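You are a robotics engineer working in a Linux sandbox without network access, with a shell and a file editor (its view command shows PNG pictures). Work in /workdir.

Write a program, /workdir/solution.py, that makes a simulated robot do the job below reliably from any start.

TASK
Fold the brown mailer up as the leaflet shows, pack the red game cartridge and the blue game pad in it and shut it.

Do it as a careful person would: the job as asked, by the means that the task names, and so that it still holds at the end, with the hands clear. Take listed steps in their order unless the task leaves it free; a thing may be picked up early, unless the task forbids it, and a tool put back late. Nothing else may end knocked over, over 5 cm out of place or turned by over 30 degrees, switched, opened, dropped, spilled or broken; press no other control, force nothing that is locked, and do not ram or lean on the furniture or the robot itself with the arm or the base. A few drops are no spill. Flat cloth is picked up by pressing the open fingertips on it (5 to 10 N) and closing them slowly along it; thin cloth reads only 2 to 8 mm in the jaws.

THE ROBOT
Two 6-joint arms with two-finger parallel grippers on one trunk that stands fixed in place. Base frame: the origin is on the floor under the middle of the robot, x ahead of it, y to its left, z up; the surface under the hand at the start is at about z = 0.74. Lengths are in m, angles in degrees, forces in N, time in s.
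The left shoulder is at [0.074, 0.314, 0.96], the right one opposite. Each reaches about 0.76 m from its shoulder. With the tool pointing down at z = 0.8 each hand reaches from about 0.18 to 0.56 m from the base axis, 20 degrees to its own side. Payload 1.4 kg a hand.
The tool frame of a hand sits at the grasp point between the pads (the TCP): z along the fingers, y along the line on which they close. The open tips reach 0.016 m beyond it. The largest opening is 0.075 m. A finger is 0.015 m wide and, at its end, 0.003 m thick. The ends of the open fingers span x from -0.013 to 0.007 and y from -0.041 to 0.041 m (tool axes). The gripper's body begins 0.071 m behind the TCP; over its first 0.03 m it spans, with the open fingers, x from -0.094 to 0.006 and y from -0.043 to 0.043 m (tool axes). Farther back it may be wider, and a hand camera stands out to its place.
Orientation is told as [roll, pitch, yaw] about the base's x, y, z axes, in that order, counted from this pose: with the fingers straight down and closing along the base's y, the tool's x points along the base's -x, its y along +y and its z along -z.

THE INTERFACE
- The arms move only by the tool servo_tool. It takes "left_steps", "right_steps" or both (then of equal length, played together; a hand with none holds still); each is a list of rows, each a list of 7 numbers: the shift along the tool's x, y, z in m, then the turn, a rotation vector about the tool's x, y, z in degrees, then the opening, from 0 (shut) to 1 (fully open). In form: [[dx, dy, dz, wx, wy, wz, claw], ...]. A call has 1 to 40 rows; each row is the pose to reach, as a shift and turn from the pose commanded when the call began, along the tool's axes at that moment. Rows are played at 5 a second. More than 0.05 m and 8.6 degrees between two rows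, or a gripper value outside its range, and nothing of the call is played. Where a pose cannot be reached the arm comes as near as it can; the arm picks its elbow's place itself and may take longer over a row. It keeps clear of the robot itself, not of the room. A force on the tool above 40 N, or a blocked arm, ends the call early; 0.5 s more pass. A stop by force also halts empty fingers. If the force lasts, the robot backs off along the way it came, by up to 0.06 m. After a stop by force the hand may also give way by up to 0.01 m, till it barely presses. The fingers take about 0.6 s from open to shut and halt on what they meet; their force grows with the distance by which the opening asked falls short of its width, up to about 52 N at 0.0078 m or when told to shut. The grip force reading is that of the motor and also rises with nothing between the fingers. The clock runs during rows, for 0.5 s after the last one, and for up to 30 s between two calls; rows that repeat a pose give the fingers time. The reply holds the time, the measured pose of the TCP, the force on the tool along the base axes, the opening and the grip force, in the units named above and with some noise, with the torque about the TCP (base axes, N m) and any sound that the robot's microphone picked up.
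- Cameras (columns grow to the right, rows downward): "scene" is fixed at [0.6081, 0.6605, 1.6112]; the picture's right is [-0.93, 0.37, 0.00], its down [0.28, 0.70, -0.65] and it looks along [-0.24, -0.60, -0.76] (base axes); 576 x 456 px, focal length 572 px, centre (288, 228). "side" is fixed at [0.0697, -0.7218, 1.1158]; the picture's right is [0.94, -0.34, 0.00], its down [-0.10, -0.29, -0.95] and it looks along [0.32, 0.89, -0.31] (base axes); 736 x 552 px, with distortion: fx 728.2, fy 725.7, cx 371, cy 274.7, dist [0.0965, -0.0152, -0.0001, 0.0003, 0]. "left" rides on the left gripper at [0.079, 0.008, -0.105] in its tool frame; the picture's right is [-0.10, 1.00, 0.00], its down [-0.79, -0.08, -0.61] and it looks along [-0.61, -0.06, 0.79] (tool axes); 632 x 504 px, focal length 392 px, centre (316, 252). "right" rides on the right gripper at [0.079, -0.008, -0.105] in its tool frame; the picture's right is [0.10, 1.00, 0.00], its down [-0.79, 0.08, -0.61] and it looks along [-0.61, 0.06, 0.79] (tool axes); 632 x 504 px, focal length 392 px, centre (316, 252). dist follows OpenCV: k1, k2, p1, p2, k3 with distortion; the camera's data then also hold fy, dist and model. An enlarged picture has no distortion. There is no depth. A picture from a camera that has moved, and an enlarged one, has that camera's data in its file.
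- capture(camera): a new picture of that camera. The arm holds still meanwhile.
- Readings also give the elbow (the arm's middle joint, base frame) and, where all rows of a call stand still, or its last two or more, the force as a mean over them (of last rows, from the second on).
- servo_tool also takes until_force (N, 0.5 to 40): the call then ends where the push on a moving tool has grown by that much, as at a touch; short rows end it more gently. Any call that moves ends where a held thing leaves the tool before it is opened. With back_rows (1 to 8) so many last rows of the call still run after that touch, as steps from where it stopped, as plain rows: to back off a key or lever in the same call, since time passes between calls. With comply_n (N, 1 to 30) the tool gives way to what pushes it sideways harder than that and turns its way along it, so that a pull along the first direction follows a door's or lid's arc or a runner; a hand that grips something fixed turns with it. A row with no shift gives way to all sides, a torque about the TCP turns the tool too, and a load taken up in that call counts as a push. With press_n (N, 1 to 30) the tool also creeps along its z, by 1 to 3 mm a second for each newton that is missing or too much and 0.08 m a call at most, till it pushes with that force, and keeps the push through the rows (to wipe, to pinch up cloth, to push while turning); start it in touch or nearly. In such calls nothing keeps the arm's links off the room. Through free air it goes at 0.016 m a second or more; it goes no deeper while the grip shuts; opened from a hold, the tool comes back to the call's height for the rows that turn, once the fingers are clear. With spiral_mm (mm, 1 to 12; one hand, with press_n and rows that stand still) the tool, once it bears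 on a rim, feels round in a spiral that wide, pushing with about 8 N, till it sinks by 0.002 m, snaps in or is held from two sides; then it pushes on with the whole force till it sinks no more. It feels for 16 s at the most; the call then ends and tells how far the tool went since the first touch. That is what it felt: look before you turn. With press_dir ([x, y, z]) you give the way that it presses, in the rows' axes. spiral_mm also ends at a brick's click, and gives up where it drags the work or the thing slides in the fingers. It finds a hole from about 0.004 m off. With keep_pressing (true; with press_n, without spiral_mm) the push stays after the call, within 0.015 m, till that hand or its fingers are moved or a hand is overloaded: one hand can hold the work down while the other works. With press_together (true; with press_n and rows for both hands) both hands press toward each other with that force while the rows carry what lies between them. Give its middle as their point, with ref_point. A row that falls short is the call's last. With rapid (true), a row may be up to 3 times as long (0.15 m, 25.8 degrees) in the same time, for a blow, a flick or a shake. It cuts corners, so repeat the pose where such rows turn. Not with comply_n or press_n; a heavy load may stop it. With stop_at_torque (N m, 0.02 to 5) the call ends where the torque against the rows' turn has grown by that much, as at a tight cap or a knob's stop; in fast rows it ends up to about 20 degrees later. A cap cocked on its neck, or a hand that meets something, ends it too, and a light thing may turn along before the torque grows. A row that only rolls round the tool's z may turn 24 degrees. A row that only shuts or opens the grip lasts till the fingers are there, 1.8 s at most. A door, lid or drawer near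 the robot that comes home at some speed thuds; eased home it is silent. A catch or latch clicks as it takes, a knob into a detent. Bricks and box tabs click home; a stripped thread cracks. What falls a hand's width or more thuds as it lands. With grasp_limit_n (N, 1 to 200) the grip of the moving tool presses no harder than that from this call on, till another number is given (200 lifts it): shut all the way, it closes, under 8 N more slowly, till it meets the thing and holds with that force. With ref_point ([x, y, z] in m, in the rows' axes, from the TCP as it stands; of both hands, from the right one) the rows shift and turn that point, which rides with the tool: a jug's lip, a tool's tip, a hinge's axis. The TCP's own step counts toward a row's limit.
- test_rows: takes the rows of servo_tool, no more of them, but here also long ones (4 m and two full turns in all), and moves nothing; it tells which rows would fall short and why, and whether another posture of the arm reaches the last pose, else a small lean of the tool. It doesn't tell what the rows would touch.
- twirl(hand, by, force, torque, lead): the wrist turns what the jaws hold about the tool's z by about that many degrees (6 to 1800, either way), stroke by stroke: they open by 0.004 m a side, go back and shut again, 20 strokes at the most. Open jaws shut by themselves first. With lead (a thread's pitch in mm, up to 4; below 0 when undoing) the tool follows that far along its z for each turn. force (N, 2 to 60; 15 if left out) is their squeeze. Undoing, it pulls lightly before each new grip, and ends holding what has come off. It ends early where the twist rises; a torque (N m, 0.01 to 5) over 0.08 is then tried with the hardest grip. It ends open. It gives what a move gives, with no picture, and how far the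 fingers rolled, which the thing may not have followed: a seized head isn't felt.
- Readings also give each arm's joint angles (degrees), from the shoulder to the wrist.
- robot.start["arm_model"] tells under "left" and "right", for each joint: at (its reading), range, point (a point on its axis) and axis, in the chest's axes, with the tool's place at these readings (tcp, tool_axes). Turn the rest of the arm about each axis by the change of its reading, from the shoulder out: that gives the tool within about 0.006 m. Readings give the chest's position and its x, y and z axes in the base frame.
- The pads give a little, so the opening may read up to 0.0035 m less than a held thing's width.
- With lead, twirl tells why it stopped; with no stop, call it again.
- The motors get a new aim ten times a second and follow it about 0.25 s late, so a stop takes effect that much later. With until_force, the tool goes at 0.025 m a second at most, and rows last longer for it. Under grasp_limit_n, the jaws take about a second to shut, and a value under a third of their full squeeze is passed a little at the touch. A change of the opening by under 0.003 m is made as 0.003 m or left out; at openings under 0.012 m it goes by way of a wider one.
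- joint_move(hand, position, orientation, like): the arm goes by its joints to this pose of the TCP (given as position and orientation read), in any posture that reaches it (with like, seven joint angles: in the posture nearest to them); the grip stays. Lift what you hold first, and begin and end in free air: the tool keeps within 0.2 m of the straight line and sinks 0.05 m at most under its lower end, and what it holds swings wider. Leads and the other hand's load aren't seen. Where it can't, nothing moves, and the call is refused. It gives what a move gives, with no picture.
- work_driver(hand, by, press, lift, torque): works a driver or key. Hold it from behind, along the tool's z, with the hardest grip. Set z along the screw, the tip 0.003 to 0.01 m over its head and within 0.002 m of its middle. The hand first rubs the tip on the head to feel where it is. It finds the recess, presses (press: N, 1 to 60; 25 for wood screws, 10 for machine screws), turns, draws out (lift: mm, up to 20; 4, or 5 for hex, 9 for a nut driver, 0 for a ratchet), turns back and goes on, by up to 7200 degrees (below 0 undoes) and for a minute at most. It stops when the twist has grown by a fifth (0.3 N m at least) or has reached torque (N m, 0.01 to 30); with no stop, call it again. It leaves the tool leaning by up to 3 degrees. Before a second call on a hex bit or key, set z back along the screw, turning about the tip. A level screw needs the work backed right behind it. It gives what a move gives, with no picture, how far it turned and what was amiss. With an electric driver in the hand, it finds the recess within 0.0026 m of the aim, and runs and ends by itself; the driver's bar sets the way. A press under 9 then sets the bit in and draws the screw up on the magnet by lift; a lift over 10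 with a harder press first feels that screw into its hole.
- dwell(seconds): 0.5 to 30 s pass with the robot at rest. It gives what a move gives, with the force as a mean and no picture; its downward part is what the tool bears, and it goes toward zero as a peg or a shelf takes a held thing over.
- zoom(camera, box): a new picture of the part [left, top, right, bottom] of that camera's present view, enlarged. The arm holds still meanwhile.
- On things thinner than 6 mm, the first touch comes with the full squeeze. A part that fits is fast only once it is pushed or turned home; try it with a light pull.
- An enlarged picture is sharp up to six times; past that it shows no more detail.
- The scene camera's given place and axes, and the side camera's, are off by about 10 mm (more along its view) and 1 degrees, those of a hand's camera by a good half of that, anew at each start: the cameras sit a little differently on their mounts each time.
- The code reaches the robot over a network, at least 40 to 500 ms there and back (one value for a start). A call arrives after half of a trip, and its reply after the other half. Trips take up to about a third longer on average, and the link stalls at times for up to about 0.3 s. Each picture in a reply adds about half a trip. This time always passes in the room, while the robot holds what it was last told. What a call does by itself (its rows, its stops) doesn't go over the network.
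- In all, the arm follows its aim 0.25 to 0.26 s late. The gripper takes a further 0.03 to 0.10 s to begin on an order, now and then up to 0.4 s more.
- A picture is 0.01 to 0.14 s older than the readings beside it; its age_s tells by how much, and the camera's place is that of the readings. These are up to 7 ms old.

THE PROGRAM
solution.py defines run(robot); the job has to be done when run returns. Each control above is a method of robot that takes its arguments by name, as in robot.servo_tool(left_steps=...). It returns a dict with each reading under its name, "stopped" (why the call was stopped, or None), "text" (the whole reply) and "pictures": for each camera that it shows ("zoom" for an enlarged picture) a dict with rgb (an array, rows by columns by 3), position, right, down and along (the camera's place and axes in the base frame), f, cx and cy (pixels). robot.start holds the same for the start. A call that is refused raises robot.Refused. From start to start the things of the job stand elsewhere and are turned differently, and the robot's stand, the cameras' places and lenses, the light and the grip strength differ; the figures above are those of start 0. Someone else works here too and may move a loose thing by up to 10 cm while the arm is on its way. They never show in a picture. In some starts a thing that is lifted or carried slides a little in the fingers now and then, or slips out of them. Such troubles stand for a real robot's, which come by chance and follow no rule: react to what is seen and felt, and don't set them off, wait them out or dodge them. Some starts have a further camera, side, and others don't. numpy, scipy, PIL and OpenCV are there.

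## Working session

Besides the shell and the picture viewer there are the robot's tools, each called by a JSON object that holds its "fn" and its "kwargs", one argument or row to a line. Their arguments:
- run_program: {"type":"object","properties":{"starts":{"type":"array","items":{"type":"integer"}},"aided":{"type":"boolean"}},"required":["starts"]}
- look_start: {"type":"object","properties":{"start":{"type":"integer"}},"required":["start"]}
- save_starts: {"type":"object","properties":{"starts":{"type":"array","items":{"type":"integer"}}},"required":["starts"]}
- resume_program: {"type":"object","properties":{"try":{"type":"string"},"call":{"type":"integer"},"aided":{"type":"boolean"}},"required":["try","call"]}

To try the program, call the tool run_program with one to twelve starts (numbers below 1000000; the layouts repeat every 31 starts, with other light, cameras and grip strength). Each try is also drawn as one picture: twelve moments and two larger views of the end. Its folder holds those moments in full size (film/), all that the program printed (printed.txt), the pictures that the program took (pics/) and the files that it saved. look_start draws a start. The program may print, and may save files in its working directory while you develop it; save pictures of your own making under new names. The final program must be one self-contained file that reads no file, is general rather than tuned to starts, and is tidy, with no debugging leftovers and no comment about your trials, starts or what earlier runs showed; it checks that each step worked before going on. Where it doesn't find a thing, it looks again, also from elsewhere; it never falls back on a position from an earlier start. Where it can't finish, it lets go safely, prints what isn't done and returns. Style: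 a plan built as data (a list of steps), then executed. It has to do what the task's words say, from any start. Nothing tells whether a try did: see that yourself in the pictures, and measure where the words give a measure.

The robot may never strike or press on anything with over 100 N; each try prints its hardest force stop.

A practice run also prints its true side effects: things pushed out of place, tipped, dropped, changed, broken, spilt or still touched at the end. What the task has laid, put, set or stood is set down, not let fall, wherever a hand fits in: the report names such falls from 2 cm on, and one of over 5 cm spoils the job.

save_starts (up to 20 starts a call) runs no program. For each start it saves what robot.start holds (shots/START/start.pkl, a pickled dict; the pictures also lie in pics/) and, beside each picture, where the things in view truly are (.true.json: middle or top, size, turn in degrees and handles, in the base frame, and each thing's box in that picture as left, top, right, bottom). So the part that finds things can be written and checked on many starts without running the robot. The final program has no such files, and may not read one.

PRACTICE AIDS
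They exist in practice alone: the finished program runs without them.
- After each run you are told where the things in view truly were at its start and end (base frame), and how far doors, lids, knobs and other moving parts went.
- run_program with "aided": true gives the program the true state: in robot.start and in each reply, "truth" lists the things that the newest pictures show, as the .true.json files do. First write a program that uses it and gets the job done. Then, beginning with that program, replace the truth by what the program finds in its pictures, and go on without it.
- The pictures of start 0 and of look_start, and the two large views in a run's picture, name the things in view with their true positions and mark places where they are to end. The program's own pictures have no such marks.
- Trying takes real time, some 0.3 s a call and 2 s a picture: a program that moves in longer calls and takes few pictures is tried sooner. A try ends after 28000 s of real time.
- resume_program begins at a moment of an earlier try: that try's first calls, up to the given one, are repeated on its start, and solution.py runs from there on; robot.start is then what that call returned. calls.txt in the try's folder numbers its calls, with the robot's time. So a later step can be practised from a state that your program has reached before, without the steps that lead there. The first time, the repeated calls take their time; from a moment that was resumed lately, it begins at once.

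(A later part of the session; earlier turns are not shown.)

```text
truly, parts that move: brown mailer right front ear turns from 90 (shut) to 0 (open) degrees: -0 at the start, -0 to 0.8 on the way, 0.8 at the end; brown mailer right inner wall turns from 90 (shut) to 0 (open) degrees: -0 at the start, -0 to -0 on the way, -0 at the end; brown mailer right wall top turns from 90 (shut) to 0 (open) degrees: -0 at the start, -0 to -0 on the way, -0 at the end; brown mailer right outer wall turns from 90 (shut) to 0 (open) degrees: -0 at the start, -0 to 0.2 on the way, 0 at the end; brown mailer front wall turns from 90 (shut) to 0 (open) degrees: 0 at the start, 0 to 0 on the way, -0 at the end; brown mailer right back ear turns from 90 (shut) to 0 (open) degrees: 0 at the start, 0 to 0.1 on the way, 0.1 at the end; brown mailer left front ear turns from 90 (shut) to 0 (open) degrees: -0 at the start, -0 to 0.1 on the way, 0.1 at the end; brown mailer left inner wall turns from 90 (shut) to 0 (open) degrees: -0 at the start, -0 to -0 on the way, -0 at the end
3.5  4.   0.7]
lay the blank across: the mailer cannot be brought into place
  see#262 l q0.99 d[0.3 0.3 0. ] e[-3.2  4.4  0.8]
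  #265 dragged {'left': array([-23.2,  -1.2]), 'right': array([-2.8, -1.8])} [370.5  -0.3 740.9] op0.0 | x 377
  see#269 l q0.99 d[ 3.   2.1 -2. ] e[-4.5  3.8  0.7]
  see#276 l q1.0 d[-0.2 -0.1  0. ] e[-4.7  3.7  0.7]
  #279 dragged {'left': array([-23.1,  -1.2]), 'right': array([-2.7, -1.8])} [369.6  -0.9 741. ] op0.0 | 
  see#283 l q0.99 d[ 3.6  2.7 -2.3] e[-3.8  3.8  0.9]
  see#289 l q1.0 d[-0.2 -0.1 -0. ] e[-4.   3.7  0.9]
  #292 dragged {'left': array([-22.5,  -1.1]), 'right': array([-2.7, -1.6])} [369.1  -0.9 740.7] op0.0 | 
  see#296 l q1.0 d[ 3.9  2.8 -2.5] e[-3.9  3.9  1. ]
  see#301 l q0.99 d[-0.1 -0.  -0. ] e[-4.   3.8  1. ]
  #304 dragged {'left': array([-22.1,  -0.9]), 'right': array([-2.7, -1.6])} [368.8  -0.7 740.9] op0.0 | 
  see#308 l q0.98 d[ 5.6  0.9 -2.7] e[-3.5  2.2  1.1]
  see#315 l q0.99 d[-0.1  1.3  0.2] e[-3.6  3.5  1.2]
  #318 dragged {'left': array([-23.5,   0.8]), 'right': array([-4. , -0.1])} [370.   -1.8 740.9] op0.0 | x 378 yaw -7
  see#322 l q0.99 d[ 3.7  2.4 -2.4] e[-4.3  3.6  0.4]
lay the blank across: the mailer cannot be brought into place
  see#330 l q0.99 d[ 0.6  1.3 -0. ] e[-3.7  4.9  0.3]
  #333 dragged {'left': array([-22.2,   0.2]), 'right': array([-3.7, -0.6])} [368.9  -0.9 740.9] op0.0 | y -3
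  see#337 l q0.99 d[ 4.4  1.7 -2.7] e[-4.6  3.8  0.7]
  see#344 l q1.0 d[-0.1 -0.3 -0. ] e[-4.8  3.5  0.7]
  #347 dragged {'left': array([-21.4,   0.3]), 'right': array([-3.9, -0.7])} [369.2  -1.  741.2] op0.0 | x 377
  see#351 l q0.99 d[ 3.6  0.9 -2.4] e[-5.2  3.   1. ]
  see#356 l q1.0 d[0.1 0.1 0. ] e[-5.2  3.   1. ]
  #359 dragged {'left': array([-20.4,   0.9]), 'right': array([-3.7, -0. ])} [368.6  -1.2 741. ] op0.0 | yaw -6
  see#363 l q0.99 d[ 4.5  1.  -2.1] e[-3.9  2.9  0.4]
  see#368 l q1.0 d[-0.8  0.1  0.1] e[-4.7  3.   0.4]
  #371 dragged {'left': array([-20.3,   0.7]), 'right': array([-4.6,  0.3])} [370.1  -1.7 740.7] op0.0 | 
  see#375 l q0.99 d[ 2.9  2.2 -1.7] e[-4.1  3.5  0.4]
  see#382 l q1.0 d[0.  0.6 0.1] e[-4.   4.1  0.4]
  #385 dragged {'left': array([-20.5,   0.2]), 'right': array([-4.6, -0.3])} [369.1  -0.8 740.9] op0.0 | 
  see#389 l q1.0 d[ 3.4  0.7 -1.9] e[-4.4  2.9  0.6]
lay the blank across: the mailer cannot be brought into place








































END FAILED lay the blank across: Trouble('the mailer cannot be brought into place') 3 [377.  -3.  -6.]

start 16: the program ran to its end; ended at 217 s after 143 calls; force stops 0; side effects: none; picture: runs/048_start16/film.png
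truly, at the start (base frame, m): brown mailer middle [0.404, 0.109, 0.741], turned 165.0 degrees; red game cartridge middle [0.362, 0.393, 0.748], turned 32.0 degrees; brown mailer inside top [0.403, 0.105, 0.743], turned 165.0 degrees; blue game pad middle [0.325, -0.186, 0.748], turned 12.0 degrees; brown mailer right lid wing middle [0.273, -0.016, 0.741], turned to 0.0 degrees (shut 90.0, open 0.0); brown mailer lid middle [0.363, -0.04, 0.741], turned to -0.0 degrees (shut 90.0, open 0.0); brown mailer right back ear middle [0.286, 0.062, 0.741], turned to 0.0 degrees (shut 90.0, open 0.0); brown mailer tuck flap middle [0.344, -0.11, 0.741], turned to -0.0 degrees (shut 90.0, open 0.0); brown mailer back wall middle [0.383, 0.033, 0.741], turned to -0.0 degrees (shut 90.0, open 0.0); brown mailer right outer wall middle [0.295, 0.138, 0.741], turned to -0.0 degrees (shut 90.0, open 0.0); brown mailer left lid wing middle [0.453, -0.065, 0.741], turned to 0.0 degrees (shut 90.0, open 0.0); brown mailer right front ear middle [0.326, 0.209, 0.741], turned to -0.0 degrees (shut 90.0, open 0.0); brown mailer right wall top middle [0.264, 0.147, 0.741], turned to -0.0 degrees (shut 90.0, open 0.0); brown mailer right inner wall middle [0.234, 0.155, 0.741], turned to -0.0 degrees (shut 90.0, open 0.0); brown mailer left back ear middle [0.481, 0.008, 0.741], turned to 0.0 degrees (shut 90.0, open 0.0); brown mailer front wall middle [0.424, 0.183, 0.741], turned to 0.0 degrees (shut 90.0, open 0.0)
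truly, at the end (base frame, m): brown mailer middle [0.404, 0.109, 0.741], turned 165.0 degrees; red game cartridge middle [0.362, 0.393, 0.748], turned 32.0 degrees; brown mailer inside top [0.403, 0.105, 0.743], turned 165.0 degrees; blue game pad middle [0.325, -0.186, 0.748], turned 12.0 degrees; brown mailer tuck flap middle [0.344, -0.11, 0.741], turned to -0.0 degrees (shut 90.0, open 0.0); brown mailer lid middle [0.363, -0.04, 0.741], turned to -0.0 degrees (shut 90.0, open 0.0); brown mailer left lid wing middle [0.453, -0.065, 0.741], turned to 0.0 degrees (shut 90.0, open 0.0); brown mailer right lid wing middle [0.273, -0.016, 0.741], turned to 0.0 degrees (shut 90.0, open 0.0); brown mailer right front ear middle [0.326, 0.209, 0.741], turned to -0.0 degrees (shut 90.0, open 0.0); brown mailer right inner wall middle [0.234, 0.155, 0.741], turned to -0.0 degrees (shut 90.0, open 0.0); brown mailer back wall middle [0.383, 0.033, 0.741], turned to -0.0 degrees (shut 90.0, open 0.0); brown mailer right wall top middle [0.264, 0.147, 0.741], turned to -0.0 degrees (shut 90.0, open 0.0); brown mailer right outer wall middle [0.295, 0.138, 0.741], turned to -0.0 degrees (shut 90.0, open 0.0); brown mailer front wall middle [0.424, 0.183, 0.741], turned to 0.0 degrees (shut 90.0, open 0.0); brown mailer left back ear middle [0.481, 0.008, 0.741], turned to 0.0 degrees (shut 90.0, open 0.0); brown mailer right back ear middle [0.286, 0.062, 0.741], turned to 0.0 degrees (shut 90.0, open 0.0)
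truly, parts that move: brown mailer right lid wing turns from 90 (shut) to 0 (open) degrees: 0 at the start, 0 to 0 on the way, 0 at the end; brown mailer lid turns from 90 (shut) to 0 (open) degrees: -0 at the start, -0 to -0 on the way, -0 at the end; brown mailer right back ear turns from 90 (shut) to 0 (open) degrees: 0 at the start, 0 to 0 on the way, 0 at the end; brown mailer tuck flap turns from 90 (shut) to 0 (open) degrees: -0 at the start, -0 to -0 on the way, -0 at the end; brown mailer back wall turns from 90 (shut) to 0 (open) degrees: -0 at the start, -0 to -0 on the way, -0 at the end; brown mailer right outer wall turns from 90 (shut) to 0 (open) degrees: -0 at the start, -0 to -0 on the way, -0 at the end; brown mailer left lid wing turns from 90 (shut) to 0 (open) degrees: 0 at the start, 0 to 0 on the way, 0 at the end; brown mailer right front ear turns from 90 (shut) to 0 (open) degrees: -0 at the start, -0 to -0 on the way, -0 at the end
1.3]
  item#68 right blu [41.3  0.6] None 
  item#69 scene blu [ 9.  19.4] None 
  item#71 right blu [0.6 0.2] [ 317.3 -196.5] err [ -7.7 -10.5  -1.2]
  item#73 right blu [32.4  7.2] None 
  item#74 scene blu [ 7.6 15.9] None 
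  item#76 right blu [0.7 0.3] [ 317.2 -195.9] err [-7.8 -9.9 -1.3]
  item#78 right blu [36.8  1. ] None 
  item#79 scene blu [ 9.5 16.7] None 
  item#81 right blu [0.6 0.4] [ 317.5 -196.4] err [ -7.5 -10.4  -1.1]
  item#83 right blu [47.9  0.4] None 
clear the pad away: the blue game pad does not show from above
  item#86 scene blu [0.7 0.4] [ 334.3 -167.2] err [ 9.3 18.8 -2.3]
  item#88 right blu [30.8  6. ] None 
  item#89 scene blu [9.3 6.5] None 
  item#91 right blu [0.8 0.3] [ 317.3 -196.4] err [ -7.7 -10.4  -0.6]
  item#93 right blu [42.5  0.3] None 
  item#94 scene blu [ 9.1 16.9] None 
  item#96 right blu [0.7 0.4] [ 317.6 -196. ] err [ -7.4 -10.   -1.3]
  item#98 right blu [42.2  3.6] None 
  item#99 scene blu [10.8 19.5] None 
  item#101 right blu [0.6 0.2] [ 317.3 -196. ] err [ -7.7 -10.   -1. ]
  item#103 right blu [31.2  5.9] None 
  item#104 scene blu [ 8.5 18.9] None 
  item#106 right blu [0.6 0.4] [ 317.7 -196.8] err [ -7.3 -10.8  -1.5]
  item#108 right blu [14.7 14.9] None 
  item#109 scene blu [ 8.8 17.2] None 
  item#111 right blu [0.6 0.3] [ 317.3 -196.4] err [ -7.7 -10.4  -1.3]
  item#113 right blu [41.2  0.7] None 
clear the pad away: the blue game pad does not show from above
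  item#116 scene blu [0.7 0.4] [ 334.3 -167.2] err [ 9.3 18.8 -2.3]
  item#118 right blu [44.   0.1] None 
  item#119 scene blu [9.9 5.9] None 
  item#121 right blu [0.5 0.2] [ 317.4 -196.9] err [ -7.6 -10.9  -1.3]
  item#123 right blu [41.3  0.8] None 
  item#124 scene blu [ 9.1 15. ] None 
  item#126 right blu [0.6 0.3] [ 317.6 -196.6] err [ -7.4 -10.6  -1.1]
  item#128 right blu [43.5  0.2] None 
  item#129 scene blu [ 8.9 17.4] None 
  item#131 right blu [0.6 0.3] [ 316.9 -195.2] err [-8.1 -9.2 -0.9]
  item#133 right blu [43.5 -0.5] None 
  item#134 scene blu [ 6.3 17.8] None 
  item#136 right blu [0.7 0.3] [ 317.6 -197. ] err [ -7.4 -11.   -1.4]
  item#138 right blu [42.6  0.1] None 
  item#139 scene blu [ 8.7 18.9] None 
  item#141 right blu [0.6 0.3] [ 317.7 -196.7] err [ -7.3 -10.7  -0.7]
  item#143 right blu [34.5  4.9] None 
clear the pad away: the blue game pad does not show from above








































END FAILED clear the pad away: Trouble('the blue game pad does not show from above') 2 [404. 109. 165.]

start 19: the program ran to its end; ended at 769 s after 298 calls; force stops 0; side effects: none; picture: runs/048_start19/film.png
truly, at the start (base frame, m): brown mailer middle [0.414, -0.121, 0.741], turned 15.0 degrees; red game cartridge middle [0.396, 0.212, 0.748], turned -127.0 degrees; brown mailer inside top [0.413, -0.117, 0.743], turned 15.0 degrees; blue game pad middle [0.356, -0.405, 0.748], turned 168.0 degrees; brown mailer left lid wing middle [0.284, 0.005, 0.741], turned to 0.0 degrees (shut 90.0, open 0.0); brown mailer left back ear middle [0.296, -0.073, 0.741], turned to 0.0 degrees (shut 90.0, open 0.0); brown mailer lid middle [0.374, 0.029, 0.741], turned to -0.0 degrees (shut 90.0, open 0.0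); brown mailer tuck flap middle [0.355, 0.099, 0.741], turned to -0.0 degrees (shut 90.0, open 0.0); brown mailer back wall middle [0.394, -0.045, 0.741], turned to -0.0 degrees (shut 90.0, open 0.0); brown mailer left wall top middle [0.274, -0.158, 0.741], turned to -0.0 degrees (shut 90.0, open 0.0); brown mailer left inner wall middle [0.243, -0.166, 0.741], turned to -0.0 degrees (shut 90.0, open 0.0); brown mailer left outer wall middle [0.305, -0.15, 0.741], turned to -0.0 degrees (shut 90.0, open 0.0); brown mailer left front ear middle [0.336, -0.221, 0.741], turned to -0.0 degrees (shut 90.0, open 0.0); brown mailer right lid wing middle [0.464, 0.052, 0.741], turned to 0.0 degrees (shut 90.0, open 0.0); brown mailer right back ear middle [0.492, -0.021, 0.741], turned to 0.0 degrees (shut 90.0, open 0.0); brown mailer front wall middle [0.434, -0.196, 0.741], turned to 0.0 degrees (shut 90.0, open 0.0)
truly, at the end (base frame, m): brown mailer middle [0.355, -0.01, 0.742], turned 6.0 degrees; red game cartridge middle [0.445, 0.336, 0.748], turned -91.0 degrees; brown mailer inside top [0.355, -0.006, 0.743], turned 6.0 degrees; blue game pad middle [0.356, -0.405, 0.748], turned 168.0 degrees; brown mailer back wall middle [0.347, 0.068, 0.742], turned to -0.0 degrees (shut 90.0, open 0.0); brown mailer front wall middle [0.363, -0.087, 0.742], turned to 0.0 degrees (shut 90.0, open 0.0); brown mailer left back ear middle [0.247, 0.056, 0.742], turned to 0.1 degrees (shut 90.0, open 0.0); brown mailer right back ear middle [0.448, 0.076, 0.742], turned to 0.2 degrees (shut 90.0, open 0.0); brown mailer left outer wall middle [0.243, -0.021, 0.742], turned to 0.0 degrees (shut 90.0, open 0.0); brown mailer right outer wall middle [0.467, 0.001, 0.742],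 turned to 0.0 degrees (shut 90.0, open 0.0); brown mailer lid middle [0.34, 0.144, 0.742], turned to 0.0 degrees (shut 90.0, open 0.0); brown mailer left front ear middle [0.262, -0.096, 0.742], turned to 0.1 degrees (shut 90.0, open 0.0); brown mailer right front ear middle [0.463, -0.076, 0.742], turned to 0.1 degrees (shut 90.0, open 0.0); brown mailer left wall top middle [0.211, -0.025, 0.742], turned to -0.0 degrees (shut 90.0, open 0.0); brown mailer right wall top middle [0.499, 0.004, 0.742], turned to 0.0 degrees (shut 90.0, open 0.0); brown mailer left lid wing middle [0.247, 0.134, 0.742], turned to 0.1 degrees (shut 90.0, open 0.0)
truly, parts that move: brown mailer left lid wing turns from 90 (shut) to 0 (open) degrees: 0 at the start, 0 to 0.1 on the way, 0.1 at the end; brown mailer left back ear turns from 90 (shut) to 0 (open) degrees: 0 at the start, 0 to 0.1 on the way, 0.1 at the end; brown mailer lid turns from 90 (shut) to 0 (open) degrees: -0 at the start, -0 to 0.1 on the way, 0 at the end; brown mailer tuck flap turns from 90 (shut) to 0 (open) degrees: -0 at the start, -0 to -0 on the way, -0 at the end; brown mailer back wall turns from 90 (shut) to 0 (open) degrees: -0 at the start, -0.1 to -0 on the way, -0 at the end; brown mailer left wall top turns from 90 (shut) to 0 (open) degrees: -0 at the start, -0 to -0 on the way, -0 at the end; brown mailer left inner wall turns from 90 (shut) to 0 (open) degrees: -0 at the start, -0 to -0 on the way, -0 at the end; brown mailer left outer wall turns from 90 (shut) to 0 (open) degrees: -0 at the start, -0 to -0 on the way, 0 at the end
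0.6 -4.5  1.4] e[12.9  3.2 -0.6]
lay the blank across: the mailer cannot be brought into place
  see#179 l q0.99 d[-0.2  0.   0. ] e[12.7  3.2 -0.6]
  #182 dragged {'left': array([1.1, 4.2]), 'right': array([-14.3,   1.7])} [365.8   0.6 740.3] op0.0 | 
  see#186 l q0.99 d[ 1.2 -5.3  1.7] e[13.1  3.4 -0.6]
  see#192 l q0.99 d[0.3 0.3 0.1] e[13.4  3.7 -0.6]
  #195 dragged {'left': array([0.3, 4.3]), 'right': array([-14.7,   2.6])} [366.3   0.6 739.9] op0.0 | y -9
  see#199 l q0.99 d[ 0.9 -5.5  1.4] e[13.2  4.1 -0.8]
  see#204 l q1.0 d[-0.1  0.   0. ] e[13.1  4.1 -0.8]
  #207 dragged {'left': array([0.2, 4.5]), 'right': array([-14.3,   0.2])} [365.7   1.1 740. ] op0.0 | 
  see#211 l q0.98 d[ 1.4 -5.5  2. ] e[13.   4.6 -0.7]
  see#218 l q1.0 d[-0.  -0.1 -0. ] e[13.   4.5 -0.8]
  #221 dragged {'left': array([0.4, 4. ]), 'right': array([-14.2,   2.5])} [366.    1.  740.1] op0.0 | 
  see#225 l q0.98 d[ 1.1 -4.9  1.7] e[13.1  4.1 -0.7]
  see#229 l q0.99 d[-0.2 -0.2 -0. ] e[12.9  3.9 -0.7]
  #232 dragged {'left': array([0.6, 3.3]), 'right': array([-14.4,   2.3])} [365.7   1.  740.1] op0.0 | y -8
  see#236 l q0.97 d[ 1.4 -5.1  1.5] e[13.1  4.  -0.7]
lay the blank across: the mailer cannot be brought into place
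  see#242 l q0.99 d[-0.2  0.1 -0.1] e[12.9  4.1 -0.8]
  #245 dragged {'left': array([0.5, 3.6]), 'right': array([-14.2,   2.7])} [365.9   0.7 740.2] op0.0 | x 355 y -9
  see#249 l q0.99 d[ 1.4 -5.3  1.6] e[12.3  4.4 -0.9]
  see#254 l q0.99 d[ 0.  -0.1  0. ] e[12.3  4.3 -0.9]
  #257 dragged {'left': array([0.1, 4.2]), 'right': array([-14.4,   2.9])} [365.4   2.  740.3] op0.0 | 
  see#261 l q0.99 d[ 1.9 -6.6  2.2] e[12.3  4.5 -0.8]
  see#266 l q1.0 d[-0. -0. -0.] e[12.3  4.4 -0.8]
  #269 dragged {'left': array([0.3, 3.9]), 'right': array([-14.3,   0.9])} [366.    1.1 740. ] op0.0 | 
  see#273 l q0.98 d[ 1.2 -5.   1.4] e[12.3  5.1 -0.9]
  see#278 l q0.98 d[ 0.  -0.1 -0. ] e[12.3  5.  -0.9]
  #281 dragged {'left': array([-0.3,  3. ]), 'right': array([-14. ,   1.8])} [365.8   1.  740.3] op0.0 | y -10
  see#285 l q0.98 d[ 1.9 -6.   1.4] e[12.8  5.  -1. ]
  see#291 l q1.0 d[-0.2 -0.   0. ] e[12.5  5.  -0.9]
  #294 dragged {'left': array([-0.8,  4.5]), 'right': array([-14.8,   1.5])} [366.5   0.8 740.3] op0.0 | 
  see#298 l q0.98 d[ 1.2 -5.5  1.8] e[12.7  5.3 -0.9]
lay the blank across: the mailer cannot be brought into place








































END FAILED lay the blank across: Trouble('the mailer cannot be brought into place') 3 [355. -10.   6.]

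start 23: the program ran to its end; ended at 253 s after 123 calls; force stops 0; side effects: none; picture: runs/048_start23/film.png
truly, at the start (base frame, m): brown mailer middle [0.445, -0.007, 0.741], turned -127.0 degrees; red game cartridge middle [0.418, 0.291, 0.748], turned 144.0 degrees; brown mailer inside top [0.449, -0.01, 0.743], turned -127.0 degrees; blue game pad middle [0.37, -0.237, 0.748], turned -84.0 degrees; brown mailer front wall middle [0.384, 0.04, 0.741], turned to 0.0 degrees (shut 90.0, open 0.0); brown mailer left front ear middle [0.446, 0.12, 0.741], turned to -0.0 degrees (shut 90.0, open 0.0); brown mailer right front ear middle [0.323, -0.041, 0.741], turned to -0.0 degrees (shut 90.0, open 0.0); brown mailer left outer wall middle [0.514, 0.082, 0.741], turned to -0.0 degrees (shut 90.0, open 0.0); brown mailer left wall top middle [0.534, 0.108, 0.741], turned to -0.0 degrees (shut 90.0, open 0.0); brown mailer left inner wall middle [0.553, 0.133, 0.741], turned to -0.0 degrees (shut 90.0, open 0.0); brown mailer right outer wall middle [0.377, -0.097, 0.741], turned to -0.0 degrees (shut 90.0, open 0.0); brown mailer right wall top middle [0.357, -0.122, 0.741], turned to -0.0 degrees (shut 90.0, open 0.0); brown mailer back wall middle [0.507, -0.055, 0.741], turned to -0.0 degrees (shut 90.0, open 0.0); brown mailer left back ear middle [0.568, 0.026, 0.741], turned to 0.0 degrees (shut 90.0, open 0.0); brown mailer right inner wall middle [0.338, -0.147, 0.741], turned to -0.0 degrees (shut 90.0, open 0.0); brown mailer right back ear middle [0.445, -0.134, 0.741], turned to 0.0 degrees (shut 90.0, open 0.0)
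truly, at the end (base frame, m): brown mailer middle [0.422, -0.018, 0.742], turned -140.0 degrees; red game cartridge middle [0.426, 0.333, 0.748], turned 120.0 degrees; brown mailer inside top [0.425, -0.022, 0.743], turned -140.0 degrees; blue game pad middle [0.376, -0.365, 0.748], turned -120.0 degrees; brown mailer back wall middle [0.472, -0.078, 0.741], turned to 0.0 degrees (shut 90.0, open 0.0); brown mailer lid middle [0.521, -0.137, 0.742], turned to 0.0 degrees (shut 90.0, open 0.0); brown mailer left back ear middle [0.549, -0.012, 0.742], turned to 0.0 degrees (shut 90.0, open 0.0); brown mailer left outer wall middle [0.508, 0.054, 0.742], turned to 0.0 degrees (shut 90.0, open 0.0); brown mailer left front ear middle [0.45, 0.105, 0.742], turned to 0.0 degrees (shut 90.0, open 0.0); brown mailer left lid wing middle [0.593, -0.077, 0.742], turned to 0.0 degrees (shut 90.0, open 0.0); brown mailer left wall top middle [0.533, 0.075, 0.742], turned to -0.0 degrees (shut 90.0, open 0.0); brown mailer front wall middle [0.372, 0.041, 0.742], turned to 0.0 degrees (shut 90.0, open 0.0); brown mailer right back ear middle [0.394, -0.142, 0.742], turned to 0.0 degrees (shut 90.0, open 0.0); brown mailer left inner wall middle [0.557, 0.095, 0.742], turned to -0.0 degrees (shut 90.0, open 0.0); brown mailer right lid wing middle [0.45, -0.197, 0.742], turned to 0.0 degrees (shut 90.0, open 0.0); brown mailer tuck flap middle [0.568, -0.192, 0.742], turned to -0.0 degrees (shut 90.0, open 0.0)
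truly, parts that move: brown mailer front wall turns from 90 (shut) to 0 (open) degrees: 0 at the start, 0 to 0 on the way, 0 at the end; brown mailer left front ear turns from 90 (shut) to 0 (open) degrees: -0 at the start, -0 to -0 on the way, 0 at the end; brown mailer right front ear turns from 90 (shut) to 0 (open) degrees: -0 at the start, -0 to -0 on the way, 0 at the end; brown mailer left outer wall turns from 90 (shut) to 0 (open) degrees: -0 at the start, -0 to -0 on the way, 0 at the end; brown mailer left wall top turns from 90 (shut) to 0 (open) degrees: -0 at the start, -0 to -0 on the way, -0 at the end; brown mailer left inner wall turns from 90 (shut) to 0 (open) degrees: -0 at the start, -0 to -0 on the way, -0 at the end; brown mailer right outer wall turns from 90 (shut) to 0 (open) degrees: -0 at the start, -0 to -0 on the way, -0 at the end; brown mailer right wall top turns from 90 (shut) to 0 (open) degrees: -0 at the start, -0 to -0 on the way, 0 at the end
0>-0~5.7(0.0) lid -0>-0~5.7(0.0) fla -0>-0~5.7(-0.0?) Rbacear 0>0~5.7(0.0) Rfroear -0>-0~5.7(0.0) Routwal -0>-0~5.7(-0.0) Rwaltop 0>0~5.7(0.0?) Rinnwal -0>-0~5.7(-0.0?) Rwin 0>0~5.7(0.0?) Lbacear 0>0~5.7(0.0) Lfroear -0>-0~5.7(0.0) Loutwal 0>0~5.7(0.0) Lwaltop 0>0~5.7(-0.0) Linnwal 0>0~5.7(-0.0) Lwin 0>0~5.7(0.0)
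lay the blank across: the mailer does not look as it should
  see#82 l q0.28 d[0. 0. 0.] e[ 65.9  50.5 -38.4]
  see#84 l q0.13 d[0. 0. 0.] e[ 65.9  50.5 -38.4]
  see#86 l q0.14 d[0. 0. 0.] e[ 65.9  50.5 -38.4]
  see#88 l q0.13 d[0. 0. 0.] e[ 65.9  50.5 -38.4]
  see#90 l q0.14 d[0. 0. 0.] e[ 65.9  50.5 -38.4] fro 0>0~9.5(0.0) bac -0>-0~9.5(0.0) lid -0>-0~9.5(0.0) fla -0>-0~9.5(-0.0) Rbacear 0>0~9.5(0.0) Rfroear -0>-0~9.5(0.0?) Routwal -0>-0~9.5(-0.0?) Rwaltop 0>0~9.5(0.0?) Rinnwal -0>-0~9.5(-0.0?) Rwin 0>0~9.5(0.0) Lbacear 0>0~9.5(0.0) Lfroear -0>-0~9.5(0.0) Loutwal 0>0~9.5(0.0) Lwaltop 0>0~9.5(-0.0) Linnwal 0>0~9.5(-0.0) Lwin 0>0~9.5(0.0)
lay the blank across: the mailer does not look as it should
  see#99 l q0.26 d[0. 0. 0.] e[ 65.9  50.5 -38.4]
  see#101 l q0.2 d[0. 0. 0.] e[ 65.9  50.5 -38.4]
  see#103 l q0.13 d[0. 0. 0.] e[ 65.9  50.5 -38.4]
  see#105 l q0.07 d[0. 0. 0.] e[ 65.9  50.5 -38.4]
  see#107 l q0.15 d[0. 0. 0.] e[ 65.9  50.5 -38.4] fro 0>0~12.1(0.0) bac -0>-0~12.1(0.0) lid -0>-0~12.1(0.0) fla -0>-0~12.1(-0.0) Rbacear 0>0~12.1(0.0) Rfroear -0>-0~12.1(0.0?) Routwal -0>-0~12.1(-0.0?) Rwaltop 0>0~12.1(0.0?) Rinnwal -0>-0~12.1(-0.0?) Rwin 0>0~12.1(0.0) Lbacear 0>0~12.1(0.0) Lfroear -0>-0~12.1(0.0) Loutwal 0>0~12.1(0.0) Lwaltop 0>0~12.1(-0.0) Linnwal 0>0~12.1(-0.0) Lwin 0>0~12.1(0.0)
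lay the blank across: the mailer does not look as it should
  see#115 l q0.31 d[0. 0. 0.] e[ 65.9  50.5 -38.4]
  see#117 l q0.14 d[0. 0. 0.] e[ 65.9  50.5 -38.4]
  see#119 l q0.24 d[0. 0. 0.] e[ 65.9  50.5 -38.4]
  see#121 l q0.1 d[0. 0. 0.] e[ 65.9  50.5 -38.4]
  see#123 l q0.15 d[0. 0. 0.] e[ 65.9  50.5 -38.4] fro 0>0~14.3(0.0) bac -0>-0~14.3(0.0) lid -0>-0~14.3(0.0) fla -0>-0~14.3(-0.0) Rbacear 0>0~14.3(0.0) Rfroear -0>-0~14.3(0.0?) Routwal -0>-0~14.3(-0.0?) Rwaltop 0>0~14.3(0.0?) Rinnwal -0>-0~14.3(-0.0?) Rwin 0>0~14.3(0.0) Lbacear 0>0~14.3(0.0) Lfroear -0>-0~14.3(0.0) Loutwal 0>0~14.3(0.0) Lwaltop 0>0~14.3(-0.0) Linnwal 0>0~14.3(-0.0) Lwin 0>0~14.3(0.0)
lay the blank across: the mailer does not look as it should








































END FAILED lay the blank across: Trouble('the mailer does not look as it should') 3 [ 422.  -18. -140.]

start 27: the program ran to its end; ended at 758 s after 327 calls; force stops 0; side effects: none; picture: runs/048_start27/film.png
truly, at the start (base frame, m): brown mailer middle [0.454, 0.01, 0.741], turned -149.0 degrees; red game cartridge middle [0.415, 0.307, 0.748], turned 154.0 degrees; brown mailer inside top [0.456, 0.007, 0.743], turned -149.0 degrees; blue game pad middle [0.461, -0.25, 0.748], turned -5.0 degrees; brown mailer right back ear middle [0.406, -0.107, 0.741], turned to 0.0 degrees (shut 90.0, open 0.0); brown mailer right lid wing middle [0.452, -0.17, 0.741], turned to 0.0 degrees (shut 90.0, open 0.0); brown mailer right inner wall middle [0.302, -0.08, 0.741], turned to -0.0 degrees (shut 90.0, open 0.0); brown mailer right wall top middle [0.329, -0.064, 0.741], turned to -0.0 degrees (shut 90.0, open 0.0); brown mailer right outer wall middle [0.357, -0.047, 0.741], turned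 to -0.0 degrees (shut 90.0, open 0.0); brown mailer front wall middle [0.414, 0.077, 0.741], turned to 0.0 degrees (shut 90.0, open 0.0); brown mailer left front ear middle [0.502, 0.128, 0.741], turned to -0.0 degrees (shut 90.0, open 0.0); brown mailer back wall middle [0.493, -0.057, 0.741], turned to -0.0 degrees (shut 90.0, open 0.0); brown mailer right front ear middle [0.327, 0.024, 0.741], turned to -0.0 degrees (shut 90.0, open 0.0); brown mailer lid middle [0.532, -0.123, 0.741], turned to -0.0 degrees (shut 90.0, open 0.0); brown mailer tuck flap middle [0.569, -0.185, 0.741], turned to -0.0 degrees (shut 90.0, open 0.0); brown mailer left outer wall middle [0.55, 0.067, 0.741], turned to -0.0 degrees (shut 90.0, open 0.0)
truly, at the end (base frame, m): brown mailer middle [0.403, 0.002, 0.742], turned -172.0 degrees; red game cartridge middle [0.422, 0.345, 0.748], turned 91.0 degrees; brown mailer inside top [0.404, -0.002, 0.743], turned -172.0 degrees; blue game pad middle [0.461, -0.345, 0.748], turned -90.0 degrees; brown mailer front wall middle [0.392, 0.079, 0.742], turned to 0.0 degrees (shut 90.0, open 0.0); brown mailer right front ear middle [0.292, 0.063, 0.742], turned to 0.0 degrees (shut 90.0, open 0.0); brown mailer right outer wall middle [0.292, -0.014, 0.741], turned to -0.1 degrees (shut 90.0, open 0.0); brown mailer back wall middle [0.414, -0.075, 0.741], turned to -0.0 degrees (shut 90.0, open 0.0); brown mailer right wall top middle [0.26, -0.019, 0.741], turned to -0.0 degrees (shut 90.0, open 0.0); brown mailer right back ear middle [0.314, -0.088, 0.742], turned to 0.1 degrees (shut 90.0, open 0.0); brown mailer left front ear middle [0.492, 0.093, 0.742], turned to 0.0 degrees (shut 90.0, open 0.0); brown mailer left outer wall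 middle [0.514, 0.019, 0.742], turned to 0.0 degrees (shut 90.0, open 0.0); brown mailer right inner wall middle [0.228, -0.023, 0.741], turned to -0.0 degrees (shut 90.0, open 0.0); brown mailer left back ear middle [0.514, -0.059, 0.742], turned to 0.2 degrees (shut 90.0, open 0.0); brown mailer left wall top middle [0.546, 0.023, 0.742], turned to -0.0 degrees (shut 90.0, open 0.0); brown mailer lid middle [0.425, -0.15, 0.742], turned to 0.0 degrees (shut 90.0, open 0.0)
truly, parts that move: brown mailer right back ear turns from 90 (shut) to 0 (open) degrees: 0 at the start, 0 to 0.1 on the way, 0.1 at the end; brown mailer right lid wing turns from 90 (shut) to 0 (open) degrees: 0 at the start, 0 to 0.1 on the way, 0.1 at the end; brown mailer right inner wall turns from 90 (shut) to 0 (open) degrees: -0 at the start, -0 to -0 on the way, -0 at the end; brown mailer right wall top turns from 90 (shut) to 0 (open) degrees: -0 at the start, -0 to -0 on the way, -0 at the end; brown mailer right outer wall turns from 90 (shut) to 0 (open) degrees: -0 at the start, -0.1 to -0 on the way, -0.1 at the end; brown mailer front wall turns from 90 (shut) to 0 (open) degrees: 0 at the start, 0 to 0 on the way, 0 at the end; brown mailer left front ear turns from 90 (shut) to 0 (open) degrees: -0 at the start, -0 to -0 on the way, 0 at the end; brown mailer back wall turns from 90 (shut) to 0 (open) degrees: -0 at the start, -0 to -0 on the way, -0 at the end
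7] e[-2.9 -7.  -1.9]
lay the blank across: the mailer cannot be brought into place
  see#212 l q0.98 d[ 0.5 -0.6 -0.1] e[-2.5 -7.5 -1.9]
  #215 dragged {'left': array([2. , 4.1]), 'right': array([-17.5,   2.1])} [396.7   1.5 740.8] op0.0 | 
  see#219 l q0.85 d[ 3.3 -6.1  3. ] e[-3.  -6.5 -2. ]
  see#224 l q1.0 d[ 0.  -0.6 -0.1] e[-3.  -7.1 -2.1]
  #227 dragged {'left': array([1.9, 3.3]), 'right': array([-17.3,   1.7])} [396.2   1.3 740.8] op0.0 | 
  see#231 l q0.85 d[ 3.  -5.6  3.2] e[-3.8 -6.3 -2.2]
  see#236 l q0.99 d[ 0.1 -0.5 -0.1] e[-3.7 -6.8 -2.3]
  #239 dragged {'left': array([2.4, 3.7]), 'right': array([-16.6,   1.7])} [396.6   1.7 740.4] op0.0 | 
  see#243 l q0.83 d[ 2.4 -6.2  2.7] e[-4.  -6.4 -2.3]
  see#249 l q1.0 d[ 0.2 -0.1 -0.1] e[-3.7 -6.6 -2.3]
  #252 dragged {'left': array([2.6, 4. ]), 'right': array([-16. ,  -0.3])} [395.9   1.2 740.6] op0.0 | 
  see#256 l q0.83 d[ 2.9 -5.   2.8] e[-4.1 -5.9 -2.5]
  see#261 l q1.0 d[ 0.  -0.2 -0.1] e[-4.1 -6.1 -2.5]
  #264 dragged {'left': array([2.4, 3.2]), 'right': array([-16. ,   2.1])} [396.2   1.2 740.5] op0.0 | 
  see#268 l q0.85 d[ 2.3 -4.9  2.4] e[-4.4 -5.7 -2.6]
lay the blank across: the mailer cannot be brought into place
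  see#273 l q1.0 d[1.1 0.5 0.1] e[-3.4 -5.2 -2.5]
  #276 dragged {'left': array([2.5, 3.6]), 'right': array([-15.2,   1.6])} [395.8   1.8 740.4] op0.0 | 
  see#280 l q0.84 d[ 2.8 -5.   2.8] e[-4.4 -6.2 -2.6] Linnwal 5>5~4.9(-0.0)!
  see#284 l q1.0 d[-0.1 -0.6 -0.1] e[-4.5 -6.8 -2.7]
  #287 dragged {'left': array([2.4, 2.9]), 'right': array([-15.1,   0.1])} [396.1   1.5 740.5] op0.0 | y 3 yaw -172
  see#291 l q0.88 d[ 2.2 -4.2  2.3] e[-4.7 -5.7 -1.7]
  see#296 l q1.0 d[ 0.1 -0.5 -0.1] e[-4.6 -6.2 -1.7]
  #299 dragged {'left': array([2.6, 2.4]), 'right': array([-15.1,   1.4])} [395.6   1.6 740.5] op0.0 | y 2
  see#303 l q0.86 d[ 3.3 -4.5  2.5] e[-4.1 -4.9 -1.7]
  see#308 l q1.0 d[-0.3 -0.5 -0.1] e[-4.4 -5.3 -1.8]
  #311 dragged {'left': array([2.3, 2. ]), 'right': array([-15.5,   1.2])} [396.6   1.4 740.6] op0.0 | 
  see#315 l q0.9 d[ 1.7 -4.5  2. ] e[-4.6 -5.  -1.8]
  see#320 l q1.0 d[ 0.2 -0.2 -0. ] e[-4.4 -5.2 -1.8]
  #323 dragged {'left': array([2.6, 2.7]), 'right': array([-14.7,  -0.4])} [395.5   2.  740.6] op0.0 | 
  see#327 l q0.96 d[ 2.9 -4.7  2.3] e[-4.6 -4.6 -2. ]
lay the blank across: the mailer cannot be brought into place








































END FAILED lay the blank across: Trouble('the mailer cannot be brought into place') 3 [ 403.    2. -172.]

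start 28: the program ran to its end; ended at 264 s after 127 calls; force stops 0; side effects: none; picture: runs/048_start28/film.png
truly, at the start (base frame, m): brown mailer middle [0.452, -0.108, 0.741], turned -103.0 degrees; red game cartridge middle [0.474, 0.197, 0.748], turned -114.0 degrees; brown mailer inside top [0.456, -0.109, 0.743], turned -103.0 degrees; blue game pad middle [0.557, -0.334, 0.748], turned 75.0 degrees; brown mailer right inner wall middle [0.414, -0.28, 0.741], turned to -0.0 degrees (shut 90.0, open 0.0); brown mailer right wall top middle [0.421, -0.249, 0.741], turned to -0.0 degrees (shut 90.0, open 0.0); folded yellow t-shirt middle [0.586, 0.675, 0.771], turned -89.0 degrees; brown mailer right front ear middle [0.356, -0.19, 0.741], turned to -0.0 degrees (shut 90.0, open 0.0); folded yellow t-shirt middle [0.578, 0.667, 0.75], turned -91.0 degrees; brown mailer right outer wall middle [0.428, -0.218, 0.741], turned to -0.0 degrees (shut 90.0, open 0.0)
truly, at the end (base frame, m): brown mailer middle [0.386, -0.022, 0.742], turned -157.0 degrees; red game cartridge middle [0.466, 0.34, 0.748], turned -89.0 degrees; brown mailer inside top [0.388, -0.026, 0.743], turned -157.0 degrees; blue game pad middle [0.542, -0.378, 0.748], turned 92.0 degrees; brown mailer back wall middle [0.417, -0.094, 0.741], turned to -0.0 degrees (shut 90.0, open 0.0); brown mailer lid middle [0.447, -0.164, 0.742], turned to 0.0 degrees (shut 90.0, open 0.0); brown mailer left back ear middle [0.509, -0.053, 0.742], turned to 0.0 degrees (shut 90.0, open 0.0); brown mailer left outer wall middle [0.49, 0.022, 0.742], turned to 0.0 degrees (shut 90.0, open 0.0); brown mailer left lid wing middle [0.532, -0.128, 0.742], turned to 0.0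 degrees (shut 90.0, open 0.0); brown mailer left wall top middle [0.52, 0.034, 0.742], turned to -0.0 degrees (shut 90.0, open 0.0); brown mailer left front ear middle [0.45, 0.088, 0.742], turned to 0.1 degrees (shut 90.0, open 0.0); brown mailer left inner wall middle [0.549, 0.047, 0.742], turned to -0.0 degrees (shut 90.0, open 0.0); brown mailer tuck flap middle [0.475, -0.231, 0.742], turned to -0.0 degrees (shut 90.0, open 0.0); brown mailer right lid wing middle [0.361, -0.201, 0.742], turned to 0.0 degrees (shut 90.0, open 0.0); brown mailer right back ear middle [0.323, -0.132, 0.742], turned to 0.1 degrees (shut 90.0, open 0.0); brown mailer front wall middle [0.356, 0.049, 0.742], turned to 0.0 degrees (shut 90.0, open 0.0)
truly, parts that move: brown mailer right inner wall turns from 90 (shut) to 0 (open) degrees: -0 at the start, -0 to -0 on the way, 0 at the end; brown mailer right wall top turns from 90 (shut) to 0 (open) degrees: -0 at the start, -0 to -0 on the way, 0 at the end; brown mailer right front ear turns from 90 (shut) to 0 (open) degrees: -0 at the start, -0 to 0.1 on the way, 0.1 at the end; brown mailer right outer wall turns from 90 (shut) to 0 (open) degrees: -0 at the start, -0 to 0.1 on the way, 0 at the end; brown mailer left inner wall turns from 90 (shut) to 0 (open) degrees: -0 at the start, -0 to -0 on the way, -0 at the end; brown mailer left front ear turns from 90 (shut) to 0 (open) degrees: -0 at the start, -0 to 0.1 on the way, 0.1 at the end; brown mailer left wall top turns from 90 (shut) to 0 (open) degrees: -0 at the start, -0 to -0 on the way, -0 at the end; brown mailer left outer wall turns from 90 (shut) to 0 (open) degrees: -0 at the start, -0 to -0 on the way, 0 at the end
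.0) bac -0>-0~5.7(-0.0) lid -0>-0~5.7(0.0?) fla 0>0~5.7(-0.0?) Rbacear 0>0~5.7(0.1) Rfroear -0>-0~5.7(0.1) Routwal -0>-0~5.7(0.0) Rwaltop 0>0~5.7(0.0?) Rinnwal 0>0~5.7(0.0?) Rwin 0>0~5.7(0.0) Lbacear 0>0~5.7(0.0) Lfroear -0>-0~5.7(0.1) Loutwal 0>0~5.7(0.0) Lwaltop 0>0~5.7(-0.0) Linnwal 0>0~5.7(-0.0) Lwin -0>-0~5.7(0.0)
lay the blank across: the mailer does not look as it should
  see#85 l q0.07 d[0. 0. 0.] e[ 79.2   5.5 -41.8]
  see#87 l q0.13 d[0. 0. 0.] e[ 79.2   5.5 -41.8]
  see#89 l q0.12 d[0. 0. 0.] e[ 79.2   5.5 -41.8]
  see#91 l q0.19 d[0. 0. 0.] e[ 79.2   5.5 -41.8]
  see#93 l q0.16 d[0. 0. 0.] e[ 79.2   5.5 -41.8] fro 0>0~9.5(0.0) bac -0>-0~9.5(-0.0) lid -0>-0~9.5(0.0) fla 0>0~9.5(-0.0) Rbacear 0>0~9.5(0.1) Rfroear -0>-0~9.5(0.1?) Routwal -0>-0~9.5(0.0) Rwaltop 0>0~9.5(0.0?) Rinnwal 0>0~9.5(0.0?) Rwin 0>0~9.5(0.0) Lbacear 0>0~9.5(0.0) Lfroear -0>-0~9.5(0.1) Loutwal 0>0~9.5(0.0) Lwaltop 0>0~9.5(-0.0) Linnwal 0>0~9.5(-0.0?) Lwin -0>-0~9.5(0.0)
lay the blank across: the mailer does not look as it should
  see#103 l q0.12 d[0. 0. 0.] e[ 79.2   5.5 -41.8]
  see#105 l q0.09 d[0. 0. 0.] e[ 79.2   5.5 -41.8]
  see#107 l q0.12 d[0. 0. 0.] e[ 79.2   5.5 -41.8]
  see#109 l q0.23 d[0. 0. 0.] e[ 79.2   5.5 -41.8]
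  see#111 l q0.18 d[0. 0. 0.] e[ 79.2   5.5 -41.8] fro 0>0~12.1(0.0) bac -0>-0~12.1(-0.0) lid -0>-0~12.1(0.0) fla 0>0~12.1(-0.0) Rbacear 0>0~12.1(0.1) Rfroear -0>-0~12.1(0.1?) Routwal -0>-0~12.1(0.0?) Rwaltop 0>0~12.1(0.0?) Rinnwal 0>0~12.1(0.0?) Rwin 0>0~12.1(0.0) Lbacear 0>0~12.1(0.0) Lfroear -0>-0~12.1(0.1) Loutwal 0>0~12.1(0.0) Lwaltop 0>0~12.1(-0.0) Linnwal 0>0~12.1(-0.0) Lwin -0>-0~12.1(0.0)
lay the blank across: the mailer does not look as it should
  see#119 l q0.21 d[0. 0. 0.] e[ 79.2   5.5 -41.8]
  see#121 l q0.13 d[0. 0. 0.] e[ 79.2   5.5 -41.8]
  see#123 l q0.14 d[0. 0. 0.] e[ 79.2   5.5 -41.8]
  see#125 l q0.23 d[0. 0. 0.] e[ 79.2   5.5 -41.8]
  see#127 l q0.17 d[0. 0. 0.] e[ 79.2   5.5 -41.8] fro 0>0~14.3(0.0) bac -0>-0~14.3(-0.0) lid -0>-0~14.3(0.0) fla 0>0~14.3(-0.0) Rbacear 0>0~14.3(0.1) Rfroear -0>-0~14.3(0.1?) Routwal -0>-0~14.3(0.0?) Rwaltop 0>0~14.3(0.0?) Rinnwal 0>0~14.3(0.0?) Rwin 0>0~14.3(0.0) Lbacear 0>0~14.3(0.0) Lfroear -0>-0~14.3(0.1) Loutwal 0>0~14.3(0.0) Lwaltop 0>0~14.3(-0.0) Linnwal 0>0~14.3(-0.0) Lwin -0>-0~14.3(0.0)
lay the blank across: the mailer does not look as it should








































END FAILED lay the blank across: Trouble('the mailer does not look as it should') 3 [ 386.  -22. -157.]

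start 29: the program ran to its end; ended at 107 s after 61 calls; force stops 0; side effects: none; picture: runs/048_start29/film.png
truly, at the start (base frame, m): brown mailer middle [0.303, -0.084, 0.741], turned -71.0 degrees; red game cartridge middle [0.361, 0.136, 0.748], turned -60.0 degrees; brown mailer inside top [0.306, -0.083, 0.743], turned -71.0 degrees; blue game pad middle [0.432, -0.29, 0.748], turned 118.0 degrees; brown mailer right inner wall middle [0.361, -0.251, 0.741], turned to -0.0 degrees (shut 90.0, open 0.0); brown mailer right wall top middle [0.351, -0.221, 0.741], turned to -0.0 degrees (shut 90.0, open 0.0); brown mailer right outer wall middle [0.34, -0.191, 0.741], turned to -0.0 degrees (shut 90.0, open 0.0); brown mailer right front ear middle [0.264, -0.205, 0.741], turned to -0.0 degrees (shut 90.0, open 0.0); brown mailer right back ear middle [0.408, -0.154, 0.741], turned to 0.0 degrees (shut 90.0, open 0.0); brown mailer front wall middle [0.229, -0.11, 0.741], turned to 0.0 degrees (shut 90.0, open 0.0); brown mailer right lid wing middle [0.479, -0.121, 0.741], turned to 0.0 degrees (shut 90.0, open 0.0); brown mailer back wall middle [0.376, -0.058, 0.741], turned to -0.0 degrees (shut 90.0, open 0.0); folded yellow t-shirt middle [0.486, 0.675, 0.771], turned -89.0 degrees; folded yellow t-shirt middle [0.478, 0.667, 0.75], turned -91.0 degrees; brown mailer lid middle [0.448, -0.033, 0.741], turned to -0.0 degrees (shut 90.0, open 0.0); brown mailer left inner wall middle [0.244, 0.082, 0.741], turned to -0.0 degrees (shut 90.0, open 0.0)
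truly, at the end (base frame, m): brown mailer middle [0.303, -0.084, 0.741], turned -71.0 degrees; red game cartridge middle [0.358, 0.365, 0.748], turned -89.0 degrees; brown mailer inside top [0.306, -0.083, 0.743], turned -71.0 degrees; blue game pad middle [0.447, -0.349, 0.748], turned 92.0 degrees; brown mailer right inner wall middle [0.361, -0.251, 0.741], turned to -0.0 degrees (shut 90.0, open 0.0); brown mailer right wall top middle [0.351, -0.221, 0.741], turned to -0.0 degrees (shut 90.0, open 0.0); brown mailer right front ear middle [0.264, -0.205, 0.741], turned to -0.0 degrees (shut 90.0, open 0.0); brown mailer right outer wall middle [0.34, -0.191, 0.741], turned to -0.0 degrees (shut 90.0, open 0.0); brown mailer right back ear middle [0.408, -0.154, 0.741], turned to 0.0 degrees (shut 90.0, open 0.0); brown mailer front wall middle [0.229, -0.11, 0.741], turned to 0.0 degrees (shut 90.0, open 0.0); brown mailer left inner wall middle [0.244, 0.082, 0.741], turned to -0.0 degrees (shut 90.0, open 0.0); brown mailer right lid wing middle [0.479, -0.121, 0.741], turned to 0.0 degrees (shut 90.0, open 0.0); brown mailer back wall middle [0.376, -0.058, 0.741], turned to -0.0 degrees (shut 90.0, open 0.0); brown mailer left wall top middle [0.255, 0.052, 0.741], turned to -0.0 degrees (shut 90.0, open 0.0); brown mailer left back ear middle [0.341, 0.036, 0.741], turned to 0.0 degrees (shut 90.0, open 0.0); brown mailer left lid wing middle [0.418, 0.055, 0.741], turned to 0.0 degrees (shut 90.0, open 0.0)
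truly, parts that move: brown mailer right inner wall turns from 90 (shut) to 0 (open) degrees: -0 at the start, -0 to -0 on the way, -0 at the end; brown mailer right wall top turns from 90 (shut) to 0 (open) degrees: -0 at the start, -0 to -0 on the way, -0 at the end; brown mailer right outer wall turns from 90 (shut) to 0 (open) degrees: -0 at the start, -0 to -0 on the way, -0 at the end; brown mailer right front ear turns from 90 (shut) to 0 (open) degrees: -0 at the start, -0 to -0 on the way, -0 at the end; brown mailer right back ear turns from 90 (shut) to 0 (open) degrees: 0 at the start, 0 to 0 on the way, 0 at the end; brown mailer front wall turns from 90 (shut) to 0 (open) degrees: 0 at the start, 0 to 0 on the way, 0 at the end; brown mailer right lid wing turns from 90 (shut) to 0 (open) degrees: 0 at the start, 0 to 0 on the way, 0 at the end; brown mailer back wall turns from 90 (shut) to 0 (open) degrees: -0 at the start, -0 to -0 on the way, -0 at the end
  see#11 l q1.0 d[  0.1 -14.7  -0.2] e[ 1.9  0.3 -0.4]
  see#13 l q1.0 d[ 0.3 -1.7  0.6] e[ 2.2 -1.4  0.2]
  see#16 r q0.98 d[-7.9 -4.2 -1.2] e[-5.7 -5.6 -0.9]
  see#18 r q0.99 d[-0.6  0.  -0.2] e[-6.3 -5.6 -1.1]
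== 0 find the mailer ck19 t=41 cpu=5 [303. -84. -71.]  edge 165.0
  item#20 scene red [ 1.1 -0.3] [368.9 151.6] err [ 7.9 15.6  0.5]
  item#22 left red [ 0.5 -0.3] [358.2 129.7] err [-2.8 -6.3 -1.3]
  item#24 left red [ 0.6 -0.3] [358.  129.5] err [-3.  -6.5 -2. ]
  #28 picked [ 0.6 -0.1  0.   0.4 -0.2 -0. ] op52.9 | x 303 y -84 yaw -71
  #33 put [1.1 0.3 0.1 0.1 0.2 0.3] op52.9 | 
  item#36 left red [ 0.5 -0.7] [357.7 361.6] err [-0.3 -3.4 -1.7]
== 1 clear the cartridge away ck37 t=70 cpu=6 [303. -84. -71.]  
  item#38 scene blu [0.8 0.4] [ 435.5 -279.3] err [ 3.5 10.7 -0.2]
  item#40 right blu [0.7 0.3] [ 424.3 -297.4] err [-7.7 -7.4 -0.3]
  item#42 right blu [0.6 0.2] [ 424.7 -299.8] err [-7.3 -9.8 -1.5]
  #48 picked [ 0.3  0.2  0.2 -0.1  0.2  0.1] op46.9 | 
  #51 put [ 2.3  0.5 -0.9 -0.2  0.6 -0.1] op46.9 | 
  item#54 right blu [0.6 0.5] [ 439.  -359.3] err [ -8.  -10.3  -1.3]
== 2 clear the pad away ck55 t=99 cpu=7 [303. -84. -71.]  
lay the blank across: the mailer is out of reach
lay the blank across: the mailer is out of reach
lay the blank across: the mailer is out of reach
lay the blank across: the mailer is out of reach








































END FAILED lay the blank across: Trouble('the mailer is out of reach') 3 [303. -84. -71.]
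```

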